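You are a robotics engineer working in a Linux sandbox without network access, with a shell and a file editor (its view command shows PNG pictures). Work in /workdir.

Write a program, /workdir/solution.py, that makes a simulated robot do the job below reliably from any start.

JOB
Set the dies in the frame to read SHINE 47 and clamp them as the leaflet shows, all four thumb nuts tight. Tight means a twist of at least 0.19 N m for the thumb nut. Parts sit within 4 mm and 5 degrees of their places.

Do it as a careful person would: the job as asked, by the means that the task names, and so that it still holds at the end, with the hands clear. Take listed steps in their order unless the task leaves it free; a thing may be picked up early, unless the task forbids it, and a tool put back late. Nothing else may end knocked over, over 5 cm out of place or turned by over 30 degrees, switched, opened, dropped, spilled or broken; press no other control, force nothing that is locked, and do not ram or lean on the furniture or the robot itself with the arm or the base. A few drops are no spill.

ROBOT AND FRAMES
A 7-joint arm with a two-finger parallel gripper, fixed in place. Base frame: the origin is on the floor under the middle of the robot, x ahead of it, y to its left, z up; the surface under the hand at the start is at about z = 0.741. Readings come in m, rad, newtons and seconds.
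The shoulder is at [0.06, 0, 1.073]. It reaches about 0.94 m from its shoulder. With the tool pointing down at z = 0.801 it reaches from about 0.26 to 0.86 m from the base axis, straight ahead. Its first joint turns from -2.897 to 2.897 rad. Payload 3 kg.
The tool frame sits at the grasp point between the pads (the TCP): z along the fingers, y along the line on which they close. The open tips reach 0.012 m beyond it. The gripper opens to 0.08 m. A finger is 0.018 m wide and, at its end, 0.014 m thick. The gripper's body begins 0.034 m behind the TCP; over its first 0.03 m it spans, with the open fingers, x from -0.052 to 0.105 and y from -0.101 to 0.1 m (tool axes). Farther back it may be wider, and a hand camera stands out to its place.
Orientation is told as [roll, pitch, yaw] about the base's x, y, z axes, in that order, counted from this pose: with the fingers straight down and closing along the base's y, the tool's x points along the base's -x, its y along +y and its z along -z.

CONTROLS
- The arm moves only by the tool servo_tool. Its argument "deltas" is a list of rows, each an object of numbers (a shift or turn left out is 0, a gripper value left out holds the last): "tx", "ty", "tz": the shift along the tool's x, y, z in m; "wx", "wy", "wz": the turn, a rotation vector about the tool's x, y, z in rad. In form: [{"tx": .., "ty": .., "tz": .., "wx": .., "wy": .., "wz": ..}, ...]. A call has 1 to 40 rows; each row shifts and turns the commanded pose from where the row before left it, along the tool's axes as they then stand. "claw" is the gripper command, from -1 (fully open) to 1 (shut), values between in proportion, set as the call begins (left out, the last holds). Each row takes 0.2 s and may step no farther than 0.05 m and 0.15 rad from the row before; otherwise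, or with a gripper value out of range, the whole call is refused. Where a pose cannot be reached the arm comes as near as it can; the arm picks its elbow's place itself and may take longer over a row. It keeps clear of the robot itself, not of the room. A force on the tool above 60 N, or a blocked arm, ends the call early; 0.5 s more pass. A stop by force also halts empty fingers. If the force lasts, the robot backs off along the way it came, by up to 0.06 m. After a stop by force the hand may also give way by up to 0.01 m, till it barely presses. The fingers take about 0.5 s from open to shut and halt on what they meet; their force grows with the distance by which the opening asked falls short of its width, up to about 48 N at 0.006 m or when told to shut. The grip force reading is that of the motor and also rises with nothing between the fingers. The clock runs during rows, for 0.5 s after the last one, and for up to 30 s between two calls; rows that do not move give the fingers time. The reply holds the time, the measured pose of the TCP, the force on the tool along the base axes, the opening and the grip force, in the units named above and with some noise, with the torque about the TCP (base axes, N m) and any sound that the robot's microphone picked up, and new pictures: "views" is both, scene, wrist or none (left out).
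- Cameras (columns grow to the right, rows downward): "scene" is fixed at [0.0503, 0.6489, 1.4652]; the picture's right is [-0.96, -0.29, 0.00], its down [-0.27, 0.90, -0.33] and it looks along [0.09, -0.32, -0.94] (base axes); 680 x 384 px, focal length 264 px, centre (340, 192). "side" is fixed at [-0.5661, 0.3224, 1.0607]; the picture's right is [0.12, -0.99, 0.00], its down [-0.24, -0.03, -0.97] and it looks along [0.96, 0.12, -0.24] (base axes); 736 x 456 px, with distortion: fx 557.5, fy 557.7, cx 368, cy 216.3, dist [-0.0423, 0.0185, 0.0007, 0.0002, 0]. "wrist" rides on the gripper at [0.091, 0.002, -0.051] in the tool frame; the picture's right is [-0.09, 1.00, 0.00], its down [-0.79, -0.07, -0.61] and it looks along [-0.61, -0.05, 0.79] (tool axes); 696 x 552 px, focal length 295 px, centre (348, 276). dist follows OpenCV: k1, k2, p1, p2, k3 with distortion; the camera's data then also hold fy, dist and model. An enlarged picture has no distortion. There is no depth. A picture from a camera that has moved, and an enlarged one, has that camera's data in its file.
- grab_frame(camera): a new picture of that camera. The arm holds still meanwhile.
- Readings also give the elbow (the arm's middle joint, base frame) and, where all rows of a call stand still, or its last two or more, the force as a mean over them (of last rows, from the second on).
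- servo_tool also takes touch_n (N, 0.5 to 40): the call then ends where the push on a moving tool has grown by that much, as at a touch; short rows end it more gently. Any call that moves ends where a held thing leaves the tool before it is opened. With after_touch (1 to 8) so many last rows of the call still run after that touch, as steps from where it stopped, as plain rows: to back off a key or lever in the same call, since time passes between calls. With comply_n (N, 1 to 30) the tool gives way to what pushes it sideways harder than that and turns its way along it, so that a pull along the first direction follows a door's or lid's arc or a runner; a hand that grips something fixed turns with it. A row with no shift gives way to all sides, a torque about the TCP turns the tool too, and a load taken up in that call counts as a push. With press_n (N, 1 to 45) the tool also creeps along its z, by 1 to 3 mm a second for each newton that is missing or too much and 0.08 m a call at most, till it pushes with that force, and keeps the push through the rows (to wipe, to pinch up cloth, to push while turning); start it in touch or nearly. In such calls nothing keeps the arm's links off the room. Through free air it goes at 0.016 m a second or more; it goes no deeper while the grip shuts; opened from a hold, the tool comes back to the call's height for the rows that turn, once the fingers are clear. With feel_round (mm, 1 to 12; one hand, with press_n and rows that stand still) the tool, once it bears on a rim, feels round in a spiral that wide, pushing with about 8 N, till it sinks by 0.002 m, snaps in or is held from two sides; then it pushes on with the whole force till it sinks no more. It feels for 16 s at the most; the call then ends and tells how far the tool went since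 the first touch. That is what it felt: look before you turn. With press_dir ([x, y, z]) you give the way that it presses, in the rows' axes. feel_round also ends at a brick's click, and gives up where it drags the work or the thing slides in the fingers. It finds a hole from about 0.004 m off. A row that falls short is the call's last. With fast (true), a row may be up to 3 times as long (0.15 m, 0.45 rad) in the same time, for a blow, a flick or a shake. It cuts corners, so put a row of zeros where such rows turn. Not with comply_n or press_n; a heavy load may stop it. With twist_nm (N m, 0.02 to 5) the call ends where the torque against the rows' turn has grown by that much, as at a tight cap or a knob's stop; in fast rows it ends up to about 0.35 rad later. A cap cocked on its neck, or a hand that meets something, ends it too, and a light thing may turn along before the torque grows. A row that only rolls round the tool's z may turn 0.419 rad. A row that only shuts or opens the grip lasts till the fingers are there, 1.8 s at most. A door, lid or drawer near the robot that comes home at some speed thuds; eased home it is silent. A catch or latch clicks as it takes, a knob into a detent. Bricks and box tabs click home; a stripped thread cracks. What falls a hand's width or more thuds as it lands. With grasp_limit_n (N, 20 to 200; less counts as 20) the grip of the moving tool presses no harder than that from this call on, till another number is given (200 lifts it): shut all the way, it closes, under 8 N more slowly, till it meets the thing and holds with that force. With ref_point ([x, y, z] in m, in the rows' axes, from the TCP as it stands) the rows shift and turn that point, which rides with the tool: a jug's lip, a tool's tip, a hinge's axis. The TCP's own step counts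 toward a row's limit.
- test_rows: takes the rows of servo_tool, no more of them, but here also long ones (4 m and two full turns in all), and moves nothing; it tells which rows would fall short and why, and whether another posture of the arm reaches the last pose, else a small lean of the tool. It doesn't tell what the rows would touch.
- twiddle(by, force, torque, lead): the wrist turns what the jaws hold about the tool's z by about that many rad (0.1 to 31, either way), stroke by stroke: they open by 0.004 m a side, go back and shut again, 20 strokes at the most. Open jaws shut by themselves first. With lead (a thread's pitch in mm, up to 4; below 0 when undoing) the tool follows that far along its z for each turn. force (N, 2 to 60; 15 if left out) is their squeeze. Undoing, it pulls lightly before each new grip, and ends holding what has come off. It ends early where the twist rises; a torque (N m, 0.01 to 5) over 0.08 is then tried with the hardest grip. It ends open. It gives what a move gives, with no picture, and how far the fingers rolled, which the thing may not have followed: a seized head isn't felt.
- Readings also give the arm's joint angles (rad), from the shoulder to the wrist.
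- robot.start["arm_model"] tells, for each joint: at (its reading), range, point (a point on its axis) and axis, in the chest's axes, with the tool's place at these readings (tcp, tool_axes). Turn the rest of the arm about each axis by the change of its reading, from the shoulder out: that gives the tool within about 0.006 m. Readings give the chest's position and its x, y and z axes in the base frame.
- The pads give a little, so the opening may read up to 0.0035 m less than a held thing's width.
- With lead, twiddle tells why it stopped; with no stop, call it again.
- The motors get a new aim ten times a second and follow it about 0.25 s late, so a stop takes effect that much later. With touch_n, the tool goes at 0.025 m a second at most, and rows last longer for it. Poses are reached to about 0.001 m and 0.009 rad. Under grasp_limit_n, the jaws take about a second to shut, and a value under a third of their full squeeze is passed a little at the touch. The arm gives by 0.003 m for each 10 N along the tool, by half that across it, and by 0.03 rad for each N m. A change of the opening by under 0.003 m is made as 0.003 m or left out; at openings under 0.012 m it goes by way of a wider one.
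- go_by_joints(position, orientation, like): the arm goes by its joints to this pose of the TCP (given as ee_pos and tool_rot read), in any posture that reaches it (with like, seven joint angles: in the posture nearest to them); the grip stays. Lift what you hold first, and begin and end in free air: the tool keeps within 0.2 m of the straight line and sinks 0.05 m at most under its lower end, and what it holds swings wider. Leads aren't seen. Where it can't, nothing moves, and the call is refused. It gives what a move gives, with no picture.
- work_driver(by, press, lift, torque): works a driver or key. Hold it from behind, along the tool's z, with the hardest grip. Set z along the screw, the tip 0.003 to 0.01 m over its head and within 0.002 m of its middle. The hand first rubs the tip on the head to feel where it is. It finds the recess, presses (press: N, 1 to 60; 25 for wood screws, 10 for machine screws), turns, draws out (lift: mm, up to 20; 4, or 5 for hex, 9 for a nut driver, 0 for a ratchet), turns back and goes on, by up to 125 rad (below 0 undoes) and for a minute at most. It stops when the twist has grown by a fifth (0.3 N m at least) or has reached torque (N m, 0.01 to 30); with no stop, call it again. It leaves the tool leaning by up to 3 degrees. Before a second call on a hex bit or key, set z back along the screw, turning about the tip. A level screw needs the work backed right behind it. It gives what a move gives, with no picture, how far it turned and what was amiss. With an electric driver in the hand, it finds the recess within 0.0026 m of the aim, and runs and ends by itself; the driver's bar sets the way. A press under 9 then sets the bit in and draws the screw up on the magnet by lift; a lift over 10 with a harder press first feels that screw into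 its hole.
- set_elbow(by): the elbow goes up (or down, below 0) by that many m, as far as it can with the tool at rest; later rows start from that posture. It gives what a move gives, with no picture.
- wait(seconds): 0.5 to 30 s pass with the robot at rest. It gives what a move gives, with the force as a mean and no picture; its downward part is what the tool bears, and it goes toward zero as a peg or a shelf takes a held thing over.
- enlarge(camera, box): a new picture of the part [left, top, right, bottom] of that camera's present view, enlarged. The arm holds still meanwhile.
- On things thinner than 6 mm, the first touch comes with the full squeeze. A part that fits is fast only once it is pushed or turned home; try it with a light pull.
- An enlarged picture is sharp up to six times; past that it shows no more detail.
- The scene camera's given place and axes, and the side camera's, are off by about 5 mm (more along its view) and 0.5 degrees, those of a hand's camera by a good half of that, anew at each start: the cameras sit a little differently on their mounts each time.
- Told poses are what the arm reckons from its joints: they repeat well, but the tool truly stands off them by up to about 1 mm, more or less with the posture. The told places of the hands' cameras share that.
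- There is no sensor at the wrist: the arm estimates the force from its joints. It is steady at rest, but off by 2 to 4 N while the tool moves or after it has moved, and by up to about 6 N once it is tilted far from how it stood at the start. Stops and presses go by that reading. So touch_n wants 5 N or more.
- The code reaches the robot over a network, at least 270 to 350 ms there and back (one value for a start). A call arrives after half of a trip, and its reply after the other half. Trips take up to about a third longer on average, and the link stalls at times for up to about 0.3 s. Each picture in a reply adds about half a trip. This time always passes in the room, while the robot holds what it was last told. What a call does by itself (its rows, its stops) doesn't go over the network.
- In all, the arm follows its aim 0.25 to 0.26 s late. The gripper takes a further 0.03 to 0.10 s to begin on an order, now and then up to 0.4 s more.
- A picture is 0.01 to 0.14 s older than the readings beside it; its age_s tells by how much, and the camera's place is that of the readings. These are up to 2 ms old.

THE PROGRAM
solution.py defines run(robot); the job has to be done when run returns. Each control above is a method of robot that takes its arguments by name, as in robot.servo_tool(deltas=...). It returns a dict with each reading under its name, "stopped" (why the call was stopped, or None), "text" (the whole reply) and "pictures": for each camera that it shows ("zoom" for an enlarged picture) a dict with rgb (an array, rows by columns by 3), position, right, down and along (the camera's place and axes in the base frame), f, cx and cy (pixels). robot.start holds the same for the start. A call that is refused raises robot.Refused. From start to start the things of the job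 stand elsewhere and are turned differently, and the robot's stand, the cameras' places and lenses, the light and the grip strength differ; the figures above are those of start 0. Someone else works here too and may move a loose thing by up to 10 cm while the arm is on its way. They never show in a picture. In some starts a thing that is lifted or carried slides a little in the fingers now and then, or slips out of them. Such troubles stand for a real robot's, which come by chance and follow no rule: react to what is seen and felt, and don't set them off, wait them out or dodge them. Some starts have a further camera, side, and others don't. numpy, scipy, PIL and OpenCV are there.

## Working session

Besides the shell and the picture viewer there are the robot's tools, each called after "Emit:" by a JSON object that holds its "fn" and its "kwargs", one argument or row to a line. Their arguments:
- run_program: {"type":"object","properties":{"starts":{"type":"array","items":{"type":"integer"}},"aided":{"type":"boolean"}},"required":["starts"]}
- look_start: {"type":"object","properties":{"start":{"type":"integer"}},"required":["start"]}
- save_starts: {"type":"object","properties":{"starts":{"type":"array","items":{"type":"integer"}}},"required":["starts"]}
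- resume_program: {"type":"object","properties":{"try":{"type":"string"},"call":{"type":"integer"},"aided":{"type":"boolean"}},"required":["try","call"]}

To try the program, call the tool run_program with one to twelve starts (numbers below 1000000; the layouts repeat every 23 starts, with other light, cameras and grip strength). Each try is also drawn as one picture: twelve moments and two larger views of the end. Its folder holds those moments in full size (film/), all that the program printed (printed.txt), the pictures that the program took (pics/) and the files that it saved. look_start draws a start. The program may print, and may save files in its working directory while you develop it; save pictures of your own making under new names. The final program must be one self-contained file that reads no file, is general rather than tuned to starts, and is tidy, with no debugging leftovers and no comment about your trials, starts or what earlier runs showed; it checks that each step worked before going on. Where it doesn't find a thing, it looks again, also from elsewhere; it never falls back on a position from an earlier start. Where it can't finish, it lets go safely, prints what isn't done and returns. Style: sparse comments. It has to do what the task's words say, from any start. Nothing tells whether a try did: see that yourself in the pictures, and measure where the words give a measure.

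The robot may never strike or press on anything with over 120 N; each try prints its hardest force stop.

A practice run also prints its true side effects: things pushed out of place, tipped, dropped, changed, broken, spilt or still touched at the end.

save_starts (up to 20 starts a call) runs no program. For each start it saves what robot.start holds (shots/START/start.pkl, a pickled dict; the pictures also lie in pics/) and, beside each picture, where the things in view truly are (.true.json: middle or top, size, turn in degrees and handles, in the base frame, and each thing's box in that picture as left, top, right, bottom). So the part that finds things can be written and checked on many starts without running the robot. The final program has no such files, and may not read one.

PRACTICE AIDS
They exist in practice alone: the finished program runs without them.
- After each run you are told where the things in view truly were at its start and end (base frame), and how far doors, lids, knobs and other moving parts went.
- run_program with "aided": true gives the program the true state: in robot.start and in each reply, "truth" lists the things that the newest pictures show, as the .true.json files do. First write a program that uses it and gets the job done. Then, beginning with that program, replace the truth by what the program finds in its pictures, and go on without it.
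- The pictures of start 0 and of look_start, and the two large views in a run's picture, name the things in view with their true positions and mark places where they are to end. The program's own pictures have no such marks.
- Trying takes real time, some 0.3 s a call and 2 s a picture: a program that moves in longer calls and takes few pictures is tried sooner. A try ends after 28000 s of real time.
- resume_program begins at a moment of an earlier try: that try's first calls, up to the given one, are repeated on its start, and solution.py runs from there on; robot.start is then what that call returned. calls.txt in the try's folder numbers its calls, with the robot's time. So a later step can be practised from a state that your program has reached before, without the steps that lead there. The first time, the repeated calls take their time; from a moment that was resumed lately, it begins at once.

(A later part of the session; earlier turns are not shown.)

```bash
cd /workdir && wc -l src/*.py && cat src/a_geometry.py src/b_vision.py
```

```text
  266 src/a_geometry.py
  193 src/b_vision.py
  118 src/c_arm.py
  136 src/d_bench.py
  104 src/e_grasp.py
   57 src/f_survey.py
  304 src/g_job.py
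 1178 total
"""Sets the dies to read SHINE 47 and clamps them with two bars and four thumb nuts."""
from collections import namedtuple
from functools import cache
from itertools import product

import cv2
import numpy as np
from numpy.linalg import inv, norm
from scipy import ndimage
from scipy.spatial.transform import Rotation

MM = 0.001
UP = np.array([0.0, 0.0, 1.0])
FINGERS_DOWN = np.diag([-1.0, 1.0, -1.0, 1.0])
SHOULDER = np.array([0.06, 0.0, 1.073])
ROUGH_TABLE_HEIGHT = 0.741
FINGER_TIP = 12 * MM
FULL_OPENING = 80 * MM

# The kit's proportions in mm; its true scale is measured on the frame.
POCKET_END, POCKET_FLOOR, RAIL_TOP = 130.5, 8.0, 16.5
STUD_X, STUD_Y, STUD_TOP = 145.0, 43.0, 37.8
DIE_WIDTH, DIE_HEIGHT, SPACER_WIDTH = 34.0, 21.0, 20.0
BAR_HEIGHT, NUT_HEIGHT = 10.0, 17.0
GX, GY = 9.8, 21.6
HALF_S = [(GX, 15.4), (5, GY), (-5, GY), (-GX, 15.4), (-GX, 7.8), (-4.8, 2.2)]
GLYPHS = {
    "S": [HALF_S + [(-x, -y) for x, y in HALF_S[::-1]]],
    "H": [[(-GX, -GY), (-GX, GY)], [(GX, -GY), (GX, GY)], [(-GX, 0), (GX, 0)]],
    "I": [[(0, -GY), (0, GY)], [(-6.8, GY), (6.8, GY)], [(-6.8, -GY), (6.8, -GY)]],
    "N": [[(-GX, -GY), (-GX, GY), (GX, -GY), (GX, GY)]],
    "E": [[(GX, GY), (-GX, GY), (-GX, -GY), (GX, -GY)], [(-GX, 0), (5.8, 0)]],
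    "F": [[(GX, GY), (-GX, GY), (-GX, -GY)], [(-GX, 0), (5.8, 0)]],
    "4": [[(0.7, GY), (-GX, -9.7), (GX, -9.7)], [(4.9, 2.2), (4.9, -GY)]],
    "7": [[(-GX, 16.2), (-GX, GY), (GX, GY), (-3, -GY)]],
    "1": [[(-7.4, 11.5), (3, GY), (3, -GY)]],
}


class Trouble(Exception):
    """A step did not work."""


# ---------------------------------------------------------------- geometry

def pose(at=(0, 0, 0), turn=(0, 0, 0)):
    out = np.eye(4)
    out[:3, :3] = cv2.Rodrigues(np.array(turn, float))[0]
    out[:3, 3] = at
    return out


def level(at, yaw):
    return pose(at, (0, 0, yaw))


def raised(place, height):
    return pose(UP * height) @ place


def apply(place, points):
    return np.asarray(points) @ place[:3, :3].T + place[:3, 3]


def turn_of(place):
    return Rotation.from_matrix(place[:3, :3]).as_rotvec()


def yaw_of(place):
    return np.arctan2(place[1, 0], place[0, 0])


def tilt_of(place):
    return np.arccos(np.clip(place[2, 2], -1, 1))


def wrap(angle, period=2 * np.pi):
    return (angle + period / 2) % period - period / 2


def unit(vectors):
    return vectors / np.maximum(norm(vectors, axis=-1, keepdims=True), 1e-12)


def bearing(point):
    return np.arctan2(point[1] - SHOULDER[1], point[0] - SHOULDER[0])


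def box(half_x, half_y, low, high, x=0.0, y=0.0):
    return [(x - half_x, y - half_y, low), (x + half_x, y + half_y, high)]


def skin(boxes, step):
    """Points spread over the faces of boxes."""
    points = []
    for low, high in boxes:
        axes = [np.linspace(a, b, int((b - a) / step) + 2) for a, b in zip(low, high)]
        grid = np.stack(np.meshgrid(*axes), -1).reshape(-1, 3)
        points.append(grid[((grid == low) | (grid == high)).any(1)])
    return np.vstack(points)


def gap(points, boxes):
    """Distance from each point to the nearest box, negative inside one."""
    out = np.maximum(boxes[:, None, 0] - points, points - boxes[:, None, 1])
    return (norm(np.maximum(out, 0), axis=-1) + np.minimum(out.max(-1), 0)).min(0)


def hidden(eye, points, boxes):
    along = (boxes[:, :, None] - eye) / (points - eye + 1e-12)
    enter, leave = along.min(1).max(-1), along.max(1).min(-1)
    return ((enter < leave) & (enter < 1) & (leave > 0)).any(0)


def hand_boxes(opening):
    """Fingers, body, wrist and (last) camera, in the tool frame."""
    boxes = [box(9.5, thick / 2, -100, end, y=side * (opening / MM + thick) / 2)
             for side in (-1, 1) for thick, end in ((14, 12), (19, 0), (27, -8), (38, -18))]
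    boxes += [box(21, 101, -110, -34), box(16, 35, -150, -43, x=-36),
              box(55, 55, -260, -95), box(45, 16, -130, -46, x=65)]
    return np.array(boxes) * MM


def hand_points(opening):
    return skin(hand_boxes(opening), 0.03)


# ---------------------------------------------------------------- the kit's shapes

def edge_rows(points, tangents, sign=0, facing=0.0, and_facing=UP):
    """Edge samples. They show where the eye is on the same side of both facings;
    sign tells whether it is brighter (1) or darker (-1) to the right of the tangent."""
    columns = [np.broadcast_to(c, points.shape) for c in (points, tangents, facing, and_facing)]
    return np.hstack(columns + [np.full((len(points), 1), sign)])


def line_edge(start, end, step, sign=0, facing=0.0):
    run = np.subtract(end, start)
    count = max(2, int(norm(run) / step))
    return edge_rows(start + np.outer((np.arange(count) + 0.5) / count, run), unit(run), sign, facing)


def box_edges(corners, step):
    ends = np.array(list(product(*np.transpose(corners))))
    return [line_edge(a, b, step) for a in ends for b in ends if (a <= b).all() and (a < b).sum() == 1]


def compass(count, offset=0.0):
    angles = (np.arange(count) + offset) * 2 * np.pi / count
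    return np.column_stack([np.cos(angles), np.sin(angles), np.zeros(count)])


def ring_edge(radius, centre, count, sign=0):
    return edge_rows(centre + radius * compass(count), np.cross(UP, compass(count)), sign)


def flank_edges(radius, heights):
    return [edge_rows(radius * compass(48) + z * UP, UP, 0, compass(48, 0.5), -compass(48, -0.5))
            for z in heights]


def strokes(glyph):
    return [(np.array([*a, 0.0]), np.array([*b, 0.0]))
            for line in GLYPHS[glyph] for a, b in zip(line, line[1:])]


def stroke_distance(glyph, points):
    return np.min([norm(points - a - np.clip((points - a) @ (b - a) / norm(b - a) ** 2, 0, 1)[..., None]
                        * (b - a), axis=-1) for a, b in strokes(glyph)], axis=0)


def glyph_edges(glyph):
    spine, outward = [], []
    for a, b in strokes(glyph):
        for point in line_edge(a, b, 1.5)[:, :3]:
            spine += [point, point]
            outward += [np.cross(UP, unit(b - a)), np.cross(UP, unit(a - b))]
    for corner in {corner for line in GLYPHS[glyph] for corner in line}:
        spine += [(*corner, 0.0)] * 16
        outward += list(compass(16))
    outward = np.array(outward)
    points = spine + 3 * outward
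    outer = stroke_distance(glyph, points) > 2.99
    points, outward = points[outer], outward[outer]
    return [edge_rows(points + z * UP, np.cross(UP, outward), 1, side * outward)
            for z, side in ((18, 1), (DIE_HEIGHT, -1))]


class Shape:
    """A kind of part: solid boxes, edges to match, and a pattern of its top in one colour cue."""

    CELL = 2.0

    def __init__(self, kind, scale):
        self.kind, self.mm = kind, scale * MM
        self.period = 2 * np.pi if kind in "EF471" else np.pi
        boxes, edges = getattr(self, "_die" if kind in GLYPHS else "_" + kind)()
        self.boxes = np.array(boxes) * self.mm
        self.edges = np.vstack(edges)
        self.edges[:, :3] *= self.mm
        self.points = skin(self.boxes, 4 * MM)
        self.bounds = np.array([self.points.min(0), self.points.max(0)])
        self.middle = self.bounds.mean(0)

    def _draw(self, cue, height, turns, half_x, half_y, inside):
        x, y = np.meshgrid(np.arange(-half_x, half_x + 1, self.CELL), np.arange(-half_y, half_y + 1, self.CELL))
        self.cue, self.pattern_height, self.turns = cue, height * self.mm, turns
        self.pattern = np.tanh(inside(x, y) / 1.5).astype(np.float32)

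    def _die(self):
        self._draw("grey", 19.5, 24, 16, 30, lambda x, y: stroke_distance(self.kind, np.dstack([x, y, 0 * x])) - 3.4)
        boxes = [box(DIE_WIDTH / 2, 40, 0, 8), box(16.9, 31, 8, 18)]
        return boxes, box_edges(boxes[0], 3) + box_edges(boxes[1], 3) + glyph_edges(self.kind)

    def _spacer(self):
        self._draw("red", 11, 24, 22, 60, lambda x, y: np.minimum(12 - abs(x), 40 - abs(y)))
        boxes = [box(SPACER_WIDTH / 2, 40, 0, 8), box(9.9, 31, 8, 20.8)]
        return boxes, box_edges(boxes[0], 2) + box_edges(boxes[1], 2)

    def _bar(self):
        self._draw("blue", 7, 120, 172, 18, lambda x, y: np.minimum(158 - abs(x), 11 - abs(y)))
        boxes = [box(158, 10, 0, BAR_HEIGHT)]
        holes = [ring_edge(4, (x, 0, BAR_HEIGHT), 20, 1) for x in (-STUD_X, STUD_X)]
        return boxes, box_edges(boxes[0], 4) + holes

    def _nut(self):
        self._draw("brass", NUT_HEIGHT, 1, 18, 18, lambda x, y: 5 - abs(np.hypot(x, y) - 8.3))
        boxes = [box(x, y, 7, NUT_HEIGHT) for x, y in ((12.6, 3.4), (11.3, 6.5), (9.2, 9.2), (6.5, 11.3), (3.4, 12.6))]
        rings = [ring_edge(13.1, z * UP, 48) for z in (7, NUT_HEIGHT)]
        rings += [ring_edge(7, 0 * UP, 24), ring_edge(3.3, NUT_HEIGHT * UP, 24, 1), ring_edge(3.3, 0 * UP, 24, -1)]
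        return boxes + [box(5, 5, 0, 7)], rings + flank_edges(13.1, range(8, 17, 2)) + flank_edges(7, (2, 4, 6))

    def _frame(self):
        boxes, edges = [box(178, 55, 0, POCKET_FLOOR)], []
        for s in (-1, 1):
            boxes += [box(160, 7.25, 8, RAIL_TOP, y=s * 47.75), box(14.5, 55, 8, RAIL_TOP, x=s * 145.8)]
            boxes += [box(3, 3, RAIL_TOP, STUD_TOP, s * STUD_X, y) for y in (-STUD_Y, STUD_Y)]
            edges += [line_edge((s * 140, s * 55, RAIL_TOP), (-s * 140, s * 55, RAIL_TOP), 5.6, -1),
                      line_edge((s * 178, -s * 40, 8), (s * 178, s * 40, 8), 4, -1, (s, 0, 1.5)),
                      line_edge((s * 130.8, s * 36, 15), (s * 130.8, -s * 36, 15), 3.6, -1, (-s, 0, 0.3))]
        return boxes, edges


class Part:
    def __init__(self, shape, place, score=1.0):
        self.shape, self.kind, self.place, self.score = shape, shape.kind, place, score
        self.fixed = False

    @property
    def centre(self):
        return apply(self.place, self.shape.middle)

    @property
    def points(self):
        return apply(self.place, self.shape.points)

    def moved(self, shift, turn, score=1.0):
        """The part shifted, and turned about its middle, in its own axes."""
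        middle = self.shape.middle
        return Part(self.shape, self.place @ pose(middle + shift, turn) @ pose(-middle), score)

    def overlaps(self, other):
        return min(gap(apply(inv(a.place), [b.centre]), a.shape.boxes)[0]
                   for a, b in ((self, other), (other, self))) < 3 * MM


# ---------------------------------------------------------------- vision

Edges = namedtuple("Edges", "points pixels across step rising")


class View:
    """A picture of the wrist camera, with the hand as it then stood."""

    def __init__(self, picture, tool, opening, correction):
        self.rgb = picture["rgb"].astype(np.float32)
        self.size = np.array(self.rgb.shape[1::-1])
        self.focal = picture["f"]
        self.lens = np.array([[self.focal, 0, picture["cx"] - 0.5], [0, self.focal, picture["cy"] - 0.5], [0, 0, 1]])
        axes = np.column_stack([picture["right"], picture["down"], picture["along"]])
        self.camera = pose(picture["position"], turn_of(axes)) @ correction
        self.tool = tool
        self.hand = hand_boxes(opening)[:-1]
        self.screens = []

    def pixels(self, points):
        """Projects points given in the camera's frame."""
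        return (points @ self.lens[:2].T) / np.maximum(points[..., 2:], 1e-3)

    def shows(self, points):
        pixels, mount = self.pixels(points), inv(self.tool) @ self.camera
        inside = (points[:, 2] > 0.02) & (pixels > 6).all(1) & (pixels < self.size - 7).all(1)
        return inside & ~hidden(mount[:3, 3], apply(mount, points), self.hand)

    def shows_all(self, part):
        return self.shows(apply(inv(self.camera), part.points[::5])).mean() > 0.97

    def from_above(self, image, plane, cell, count):
        """The image as it falls on a square grid about the plane's origin, and that grid's pose."""
        grid = plane @ np.diag([cell, cell, 1, 1]) @ pose((-(count // 2), -(count // 2), 0))
        mapping = self.lens @ (inv(self.camera) @ grid)[:3, [0, 1, 3]]
        blur = max(0.3 * cell * self.focal / norm(plane[:3, 3] - self.camera[:3, 3]), 0.3)
        return cv2.warpPerspective(cv2.GaussianBlur(image, (0, 0), blur), mapping, (count, count),
                                   flags=cv2.WARP_INVERSE_MAP | cv2.INTER_LINEAR), grid

    def cue(self, name):
        logs = np.log(self.rgb + 12)
        tints = (logs - logs[..., 1:2])[::4, ::4].reshape(-1, 3)
        cast = np.median(tints[np.argsort(norm(tints, axis=1))[:len(tints) // 2]], axis=0)
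        red, green, blue = cv2.split(logs - cast)
        if name == "red":
            return np.clip(red - green - np.maximum(green - blue, 0) / 2, 0.15, 0.5) - 0.15
        if name == "blue":
            return np.clip(blue - red, 0.3, 0.65) - 0.3
        return red if name == "brass" else green

    def outline(self, shape, seen):
        """The shape's edge samples that show when it stands at `seen` in the camera's frame."""
        points, tangents, facing, and_facing, signs = np.hsplit(shape.edges, [3, 6, 9, 12])
        eye = inv(seen)[:3, 3]
        keep = ((eye - points) * facing).sum(1) * ((eye - points) * and_facing).sum(1) >= 0
        keep &= ~hidden(eye, points, shape.boxes + [[0.15 * MM], [-0.15 * MM]]) & self.shows(apply(seen, points))
        for part in self.screens:
            local = inv(part.place) @ self.camera @ seen
            keep &= ~hidden(apply(local, eye), apply(local, points), part.shape.boxes + [[0.4 * MM], [-0.4 * MM]])
        points = points[keep]
        pixels = self.pixels(apply(seen, points))
        along = unit(self.pixels(apply(seen, points + 1e-4 * tangents[keep])) - pixels)
        return points, pixels, along, signs[keep]

    def find_edges(self, shape, seen, reach):
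        """Looks across each edge sample, up to `reach` metres, for the picture's edge."""
        points, pixels, along, signs = self.outline(shape, seen)
        across = along[:, ::-1] * (-1, 1)
        scale = self.focal / apply(seen, points)[:, 2]
        step = np.maximum(reach * scale / 8, 0.4)
        if not len(points):
            return Edges(points, pixels, across, step, step)
        line = pixels[:, None] + np.arange(-12, 13)[:, None] * (across * step[:, None])[:, None]
        profile = np.mean([sample(self.rgb, line + k * along[:, None]) for k in range(-2, 3)], axis=0)
        slope = ndimage.gaussian_filter1d(profile, 1.4, axis=1, order=1)[:, 3:-3]
        strength = norm(slope, axis=2) * (slope.sum(2) * signs >= 0)
        before, here, after = strength[:, :-2], strength[:, 1:-1], strength[:, 2:]
        peaks = here * (here >= before) * (here >= after)
        best = np.arange(len(points)), (peaks * np.exp(-(np.arange(-8, 9) / 8) ** 2)).argmax(1)
        offset = best[1] - 8 + 0.5 * (before - after)[best] / np.minimum((before + after - 2 * here)[best], -1e-6)
        found = pixels + (np.clip(offset, -9, 9) * step)[:, None] * across
        lengthwise, crosswise = (abs(found @ axis.T - (pixels * axis).sum(1)) for axis in (along, across))
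        rivals = ((abs(along @ along.T) > 0.95) & (lengthwise < 2.1 * MM * scale)
                  & (crosswise < np.diag(crosswise)[:, None] - 0.5))
        valid = (peaks[best] > 1.8) & ((signs[:, 0] != 0) | ~rivals.any(1))
        return Edges(points, found, across, step, np.sign(slope[:, 1:-1].sum(2)[best]) * valid)

    def misses(self, edges, seen, bloom):
        """How far the samples lie off their edges, in steps; bright areas swell by `bloom` pixels."""
        offsets = ((self.pixels(apply(seen, edges.points)) - edges.pixels) * edges.across).sum(1)
        return ((offsets - bloom * edges.rising) / edges.step)[edges.rising != 0]


def sample(image, pixels):
    return cv2.remap(image, pixels.astype(np.float32), None, cv2.INTER_CUBIC, borderMode=cv2.BORDER_REPLICATE)


def fit(shape, views, model, spread, reaches):
    """Adjusts the model's numbers till the shape's edges lie on those of the pictures.
    Gives the numbers and the share of the edges that agree."""
    values, nudges = np.zeros(len(spread) + 1), np.eye(len(spread) + 1)

    def misses(trial):
        return np.concatenate([view.misses(edges, seen, 0.4 * trial[-1])
                               for view, edges, seen in zip(views, found, model(trial[:-1] * spread))])

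    for reach in reaches:
        found = [view.find_edges(shape, seen, reach * MM) for view, seen in zip(views, model(values[:-1] * spread))]
        miss = misses(values)
        if len(miss) < 12:
            return values[:-1] * spread, 0.0
        slopes = np.array([misses(values + 1e-3 * nudge) - miss for nudge in nudges]) * 1e3
        for softness in (4, 3, 2, 1.5, 1.5):
            weighted = 0.3 * slopes / (1 + (miss / softness) ** 2)
            values = values - np.linalg.solve(weighted @ slopes.T + nudges, weighted @ miss + values)
            miss = misses(values)
    return values[:-1] * spread, (abs(miss) < 2.5).sum() / sum(len(edges.points) for edges in found)


def refine(part, views, shift, turn, reaches=(1.8, 1.2, 0.8, 0.7)):
    """The part moved onto its edges; shift (mm) and turn (rad) tell how freely, in its own axes."""
    def model(values):
        return [inv(view.camera) @ part.moved(values[:3], values[3:]).place for view in views]

    values, score = fit(part.shape, views, model, [*np.multiply(shift, MM), *turn], reaches)
    return part.moved(values[:3], values[3:], score)


def best_fit(guesses, view, shift, turn):
    return max((refine(guess, [view], shift, turn) for guess in guesses), key=lambda part: part.score)


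def match_patterns(view, shapes, centre, radius, least):
    """Upright parts whose pattern shows about a point of the plane that they stand on."""
    first, hits = shapes[0], []
    image, cell = view.cue(first.cue), first.CELL * first.mm
    count = 2 * int(radius / cell) + 1
    grain = np.random.default_rng(0).normal(0, 0.03, (count, count)).astype(np.float32)
    for yaw in np.arange(first.turns) * np.pi / first.turns:
        top, grid = view.from_above(image, level(centre + first.pattern_height * UP, yaw), cell, count)
        for shape in shapes:
            for flip in range(round(shape.period / np.pi)):
                scores = cv2.matchTemplate(top + grain, np.rot90(shape.pattern, 2 * flip), cv2.TM_CCOEFF_NORMED)
                peaks = (scores > least) & (scores == cv2.dilate(scores, np.ones((9, 9))))
                for spot in np.argwhere(peaks):
                    row, column = spot + np.array(shape.pattern.shape) // 2
                    at = apply(grid, (column, row, -first.pattern_height))
                    hits.append(Part(shape, level(at, yaw + flip * np.pi), scores[tuple(spot)]))
    return hits


def distinct(parts):
    kept = []
    for part in sorted(parts, key=lambda p: -p.score):
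        if not any(other.overlaps(part) for other in kept):
            kept.append(part)
    return kept


def disc(size):
    return cv2.getStructuringElement(cv2.MORPH_ELLIPSE, (size, size))


def frame_candidates(view, centre):
    """Bright oblongs of the frame's proportions, as (pose, scale), the likeliest first."""
    cell, found = 3 * MM, []
    top, grid = view.from_above(view.rgb[..., 1], pose(centre + RAIL_TOP * MM * UP), cell, 361)
    top = cv2.morphologyEx(cv2.morphologyEx(top, cv2.MORPH_CLOSE, disc(7)), cv2.MORPH_OPEN, disc(29))
    for threshold in np.geomspace(30, 220, 22):
        for contour in cv2.findContours(np.uint8(top > threshold), cv2.RETR_LIST, cv2.CHAIN_APPROX_SIMPLE)[0]:
            middle, sides, angle = cv2.minAreaRect(contour)
            length, width = max(sides) * cell, min(sides) * cell
            if 0.28 < length < 0.45 and 0.09 < width < 0.16:
                at = apply(grid, (*middle, -RAIL_TOP * MM))
                across = bearing(at) - np.pi / 2
                yaw = across + wrap(np.radians(angle + 90 * (sides[0] < sides[1])) - across, np.pi)
                score = cv2.contourArea(contour) / np.prod(sides) - abs(np.log(length / width / 3.15))
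                found.append((score, level(at, yaw), length / 0.358))
    return [entry[1:] for entry in sorted(found, key=lambda entry: -entry[0])[:6]]


def fit_frame(views, place, scale, reaches, calibrate=False):
    """The frame and, from varied views, the error in the camera's told mounting."""
    def model(values):
        frame = place @ level(values[:3], values[3]) @ np.diag([1 + values[4]] * 3 + [1])
        return [inv(view.camera @ pose(values[5:8], values[8:])) @ frame for view in views]

    mounting = np.array([0.003] * 3 + [0.005] * 3) * (1 if calibrate else 1e-3)
    values, score = fit(Shape("frame", scale), views, model, [0.02, 0.02, 0.008, 0.1, 0.06, *mounting], reaches)
    frame = Part(Shape("frame", scale * (1 + values[4])), place @ level(values[:3], values[3]), score)
    return frame, pose(values[5:8], values[8:])
```

```bash
cd /workdir && cat src/c_arm.py src/d_bench.py
```

```text
# ---------------------------------------------------------------- the arm

def upright_tool(at, yaw, pitch=0.0):
    return level(at, yaw) @ pose(turn=(0, pitch, 0)) @ FINGERS_DOWN


def lean_and_twist(tool):
    """The tool's lean from straight down, and its yaw counted from the middle of the wrist's range."""
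    lean = unit(np.array([tool[1, 2], -tool[0, 2], 0])) * np.arccos(np.clip(-tool[2, 2], -1, 1))
    return lean, wrap(yaw_of(pose(turn=-lean) @ tool @ FINGERS_DOWN) - bearing(tool[:3, 3]) - np.pi / 4)


def reachable(tool, slack=0.0):
    flange = tool[:3, 3] - 0.207 * tool[:3, 2] - SHOULDER
    wrist = flange - 0.088 * unit(flange - flange @ tool[:3, 2] * tool[:3, 2])
    near = min(norm(flange[:2]), norm((tool[:3, 3] - SHOULDER)[:2]))
    return norm(wrist) < 0.713 + slack and near > 0.24 - slack and abs(lean_and_twist(tool)[1]) < 2.62 + 20 * slack


def between(start, goal, step=0.04):
    """Poses on the straight way to the goal, turning the way that the wrist's range allows."""
    (lean, twist), (end_lean, end_twist) = lean_and_twist(start), lean_and_twist(goal)
    yaw = twist + bearing(start[:3, 3]) + np.pi / 4
    turn = end_twist + bearing(goal[:3, 3]) + np.pi / 4 - yaw
    shift = goal[:3, 3] - start[:3, 3]
    count = 1 + int(max(norm(shift) / step, np.hypot(turn, norm(end_lean - lean)) / 0.13))
    return [pose(start[:3, 3] + shift * t, lean + (end_lean - lean) * t) @ upright_tool((0, 0, 0), yaw + turn * t)
            for t in np.arange(1, count + 1) / count]


class Arm:
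    def __init__(self, robot):
        self.robot, self.reading = robot, robot.start
        self.correction = np.eye(4)
        self.held = None
        self.trail = [(np.eye(4), self.tool)]
        self.first_view = self.look()
        self.mount = inv(self.tool) @ self.first_view.camera

    @property
    def tool(self):
        turn = Rotation.from_euler("xyz", self.reading["tool_rot"]).as_rotvec()
        return pose(self.reading["ee_pos"], turn) @ FINGERS_DOWN

    @property
    def opening(self):
        return self.reading["width"]

    def look(self):
        picture = self.robot.grab_frame(camera="wrist")["pictures"]["wrist"]
        return View(picture, self.tool, self.opening, self.correction)

    def zoom(self, points):
        size = self.first_view.size
        pixels = np.clip(self.first_view.pixels(apply(inv(self.tool @ self.mount), points)), 0, size)
        half = size * np.clip(((np.ptp(pixels, axis=0) + 60) / size).max(), 0.25, 0.98) / 2
        middle = np.clip((pixels.min(0) + pixels.max(0)) / 2, half, size - half)
        reply = self.robot.enlarge(camera="wrist", box=[int(v) for v in (*(middle - half), *(middle + half))])
        return View(reply["pictures"]["zoom"], self.tool, self.opening, self.correction)

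    def aim(self):
        """The commanded pose. The motors round it, so the sum of the rows is laid onto several readings."""
        star = 0.12 * np.vstack([np.eye(3), -np.eye(3)])
        summed, read = (np.vstack([apply(place, star) for place in places]) for places in zip(*self.trail))
        turn = Rotation.align_vectors(read - read.mean(0), summed - summed.mean(0))[0].as_rotvec()
        return pose(read.mean(0), turn) @ pose(-summed.mean(0)) @ self.trail[-1][0]

    def follow(self, poses, **options):
        """Runs through the poses; tells whether a touch ended the move."""
        start = self.aim()
        steps = [inv(a) @ b for a, b in zip([start] + poses, poses)]
        rows = [dict(zip(("tx", "ty", "tz", "wx", "wy", "wz"), map(float, (*step[:3, 3], *turn_of(step)))))
                for step in steps] + [{}]
        for first in range(0, len(rows), 40):
            self.reading = self.robot.servo_tool(deltas=rows[first:first + 40], **options)
            if stopped := self.reading["stopped"] or "":
                break
        move, (shift, turn) = inv(start) @ poses[-1], self.error(poses[-1])
        on_course = not stopped and shift < 1.3 * MM + 0.007 * norm(move[:3, 3]) and turn < 0.015
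        self.trail = self.trail[-7:] * int(on_course) + [(self.trail[-1][0] @ move, self.tool)]
        if self.held and ("left the tool" in stopped or self.opening < 8 * MM):
            raise Trouble(f"the {self.held.kind} slipped out")
        if stopped and "touch_n" not in options:
            raise Trouble(stopped)
        return bool(stopped)

    def error(self, goal):
        off = inv(goal) @ self.tool
        return norm(off[:3, 3]), norm(turn_of(off))

    def settle(self, goal):
        for _ in range(2):
            shift, turn = self.error(goal)
            if shift > 0.8 * MM or turn > 0.007:
                self.follow(between(self.tool, goal, 0.01))
        shift, turn = self.error(goal)
        if shift > 2 * MM or turn > 0.02:
            raise Trouble("the hand fell short of its pose")

    def ease(self, goal, touch=8):
        """A gentle straight move that ends at a touch; tells whether it arrived."""
        self.follow(between(self.tool, goal, 4 * MM), touch_n=touch)
        return self.error(goal)[0] < 2 * MM

    def rise(self, height):
        self.follow(between(self.tool, raised(self.tool, height), 0.012))

    def grip(self, opening):
        claw = float(np.clip(1 - 2 * opening / FULL_OPENING, -1, 1))
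        self.reading = self.robot.servo_tool(deltas=[{}] * 4, claw=claw)

    def twiddle(self, angle, torque):
        """Screws down the nut between the fingers; tells whether the twist rose to the torque."""
        self.reading = self.robot.twiddle(by=angle, force=15, torque=torque, lead=1.2)
        self.trail = [(np.eye(4), self.tool)]
        return "twist" in (self.reading["stopped"] or "")


# ---------------------------------------------------------------- what lies where

class Bench:
    """The frame, the loose parts, and a map of the table round them."""

    CELL, COUNT = 4 * MM, 401
    CLUTTER_HEIGHT = 0.30

    def __init__(self, frame, views):
        self.frame, self.parts = frame, []
        self.height, self.mm = frame.place[2, 3], frame.shape.mm
        self.shapes = {kind: Shape(kind, self.mm / MM) for kind in (*GLYPHS, "spacer", "bar", "nut")}
        self.bare = self._bare_table(views)
        self._map_clutter()

    def at(self, x, y, z, yaw=0.0):
        """A pose given in the kit's mm on the frame."""
        return self.frame.place @ level(np.multiply((x, y, z), self.mm), yaw)

    def cells(self, points):
        index = np.rint(apply(inv(self.frame.place), points)[..., :2] / self.CELL).astype(int) + self.COUNT // 2
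        index = np.clip(index, 0, self.COUNT - 1)
        return index[..., 1], index[..., 0]

    def spots(self, mask):
        rows, columns = (np.argwhere(mask) - self.COUNT // 2).T * self.CELL
        return apply(self.frame.place, np.column_stack([columns, rows, 0 * rows]))

    def solid_points(self, ignore=None):
        return np.vstack([part.points for part in [self.frame, *self.parts] if part is not ignore])

    def _depth(self, mask):
        return (ndimage.distance_transform_edt(mask) - ndimage.distance_transform_edt(~mask)) * self.CELL

    def _relief(self, points, width):
        heights = np.zeros((self.COUNT, self.COUNT))
        np.maximum.at(heights, self.cells(points), points[:, 2] - self.height)
        return cv2.dilate(heights, disc(width))

    def _bare_table(self, views):
        """Grows the even, dark surface outward from the frame, picture by picture."""
        bare = np.zeros((self.COUNT, self.COUNT), bool)
        ring, ground = abs(self._depth(self._relief(self.frame.points, 3) == 0) - 0.03) < 0.02, self.spots(~bare)
        for view in sorted(views, key=lambda v: norm(v.camera[:3, 3] - self.frame.centre)):
            top, _ = view.from_above(np.log(view.rgb + 12), self.frame.place, self.CELL, self.COUNT)
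            rough = np.max([ndimage.gaussian_gradient_magnitude(colour, 1) for colour in cv2.split(top)], axis=0)
            shown = view.shows(apply(inv(view.camera), ground)).reshape(bare.shape)
            labels = ndimage.label(ndimage.binary_opening(shown & (rough < 0.06), disc(3)))[0]
            seeds = (bare | ring) & (labels > 0)
            for label in np.flatnonzero(np.bincount(labels[seeds]) > 60):
                if abs(np.median(top[labels == label], axis=0) - np.median(top[seeds], axis=0)).max() < 0.4:
                    bare |= labels == label
        return bare

    def _map_clutter(self):
        """What is neither table nor a known part counts as tall, except on the robot's own side."""
        self.bare |= self._relief(self.solid_points(), 5) > 0
        free = cv2.morphologyEx(cv2.dilate(np.uint8(self.bare), disc(3)), cv2.MORPH_CLOSE, disc(13))
        self.inland = self._depth(free > 0)
        front = np.argwhere(free[:self.COUNT // 2])[:, ::-1]
        robot = np.column_stack(self.cells(SHOULDER + 0.4 * compass(16)))[:, ::-1]
        cv2.fillConvexPoly(free, cv2.convexHull(np.int32(np.vstack([front, front - (0, 40), robot]))), 1)
        broad = cv2.dilate(cv2.morphologyEx(1 - free, cv2.MORPH_OPEN, np.ones((41, 41))), disc(15)) > 0
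        self.off_leaflet, self.off_clutter = self._depth((free > 0) | ~broad), self._depth((free > 0) | broad)

    def room(self, points):
        """How far the points keep from clutter and from the leaflet, which leans back."""
        heights = points[:, 2] - self.height
        low = heights < self.CLUTTER_HEIGHT
        here = self.cells(points[low])
        ahead = self.cells(points[low] - 0.45 * np.outer(heights[low], self.frame.place[:3, 1]))
        leaflet = np.maximum(self.off_leaflet[here], self.off_leaflet[ahead])
        return np.minimum(leaflet, self.off_clutter[here] - 0.015).min(initial=1.0)

    def clearance(self, place, boxes, obstacles):
        """The gap from boxes at a pose to the obstacle points."""
        local = apply(inv(place), obstacles)
        local = local[((local > boxes.min((0, 1)) - 0.02) & (local < boxes.max((0, 1)) + 0.02)).all(1)]
        return gap(local, boxes).min(initial=0.02)

    def route(self, start, goal, opening, held):
        """Poses that lead over the parts and round the clutter."""
        body = hand_points(opening)
        if held:
            body = np.vstack([body, held.points])
        relief = self._relief(self.solid_points(), 9) + self.height + 8 * MM

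        def turned_as(tool, at):
            return pose(at - tool[:3, 3]) @ tool

        hub = self.at(0, -50, 0)[:3, 3]
        detours = ([], [turned_as(start, goal[:3, 3])], [turned_as(goal, start[:3, 3])],
                   [turned_as(start, hub), turned_as(goal, hub)])
        wanted = min(0.01, self.room(apply(start, body)), self.room(apply(goal, body))) - 5 * MM
        for floor, detour in product((0, self.height + self.CLUTTER_HEIGHT + 0.04), detours):
            height = max(start[2, 3], goal[2, 3], floor)
            corners = [raised(corner, height - corner[2, 3]) for corner in (start, *detour, goal)]
            way = [tool for a, b in zip(corners, corners[1:]) for tool in between(a, b, 0.012)]
            swept = np.vstack([apply(tool, body) for tool in way])
            if self.room(swept) > wanted and all(reachable(tool, 6 * MM) for tool in way):
                break
        extra = max(0, (relief[self.cells(swept)] - swept[:, 2]).max())
        corners = [start, *(raised(corner, extra) for corner in corners), goal]
        return [tool for a, b in zip(corners, corners[1:]) for tool in between(a, b, 0.025 if held else 0.04)]

    def update(self, view, centre, radius):
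        """Brings the list of parts up to date with a picture."""
        known, unseen = [], []
        for part in self.parts:
            inside = norm((part.points - centre)[:, :2], axis=1).max() < radius - 0.02
            if not (inside and view.shows_all(part)):
                unseen.append(part)
            elif refine(part, [view], (0.3, 0.3, 0.1), (1e-3, 1e-3, 0.005), (2,)).score > 0.6:
                known.append(part)
        found = [part for part in self._detect(view, centre, radius)
                 if not any(old.kind == part.kind and old.overlaps(part) for old in known)]
        self.parts = found + [old for old in known + unseen if not any(old.overlaps(part) for part in found)]
        if found:
            self._map_clutter()

    def _detect(self, view, centre, radius):
        ground, eye, found = np.array([*centre[:2], self.height]), view.camera[:3, 3], []
        for kinds, likeness, agreement in ((GLYPHS, 0.74, 0.66), (["spacer"], 0.65, 0.5),
                                           (["bar"], 0.65, 0.7), (["nut"], 0.65, 0.62)):
            below = [self.frame] + [part for part in self.parts if part.kind not in kinds and part.fixed]
            support = self._relief(np.vstack([part.points for part in below]), 1)
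            for hit in distinct(match_patterns(view, [self.shapes[kind] for kind in kinds], ground, radius, likeness)):
                ray = eye - apply(hit.place, hit.shape.pattern_height * UP)
                hit.place = pose(ray / ray[2] * np.median(support[self.cells(hit.points)])) @ hit.place
                if view.shows_all(hit) and self.inland[self.cells(hit.centre)] > -0.045:
                    part = refine(hit, [view], (5, 5, 0.5), (0.005, 0.005, 0.1), (4, 3, 2, 1.5))
                    if part.score > agreement:
                        found.append(Part(part.shape, part.place, hit.score))
        return distinct(found)
```

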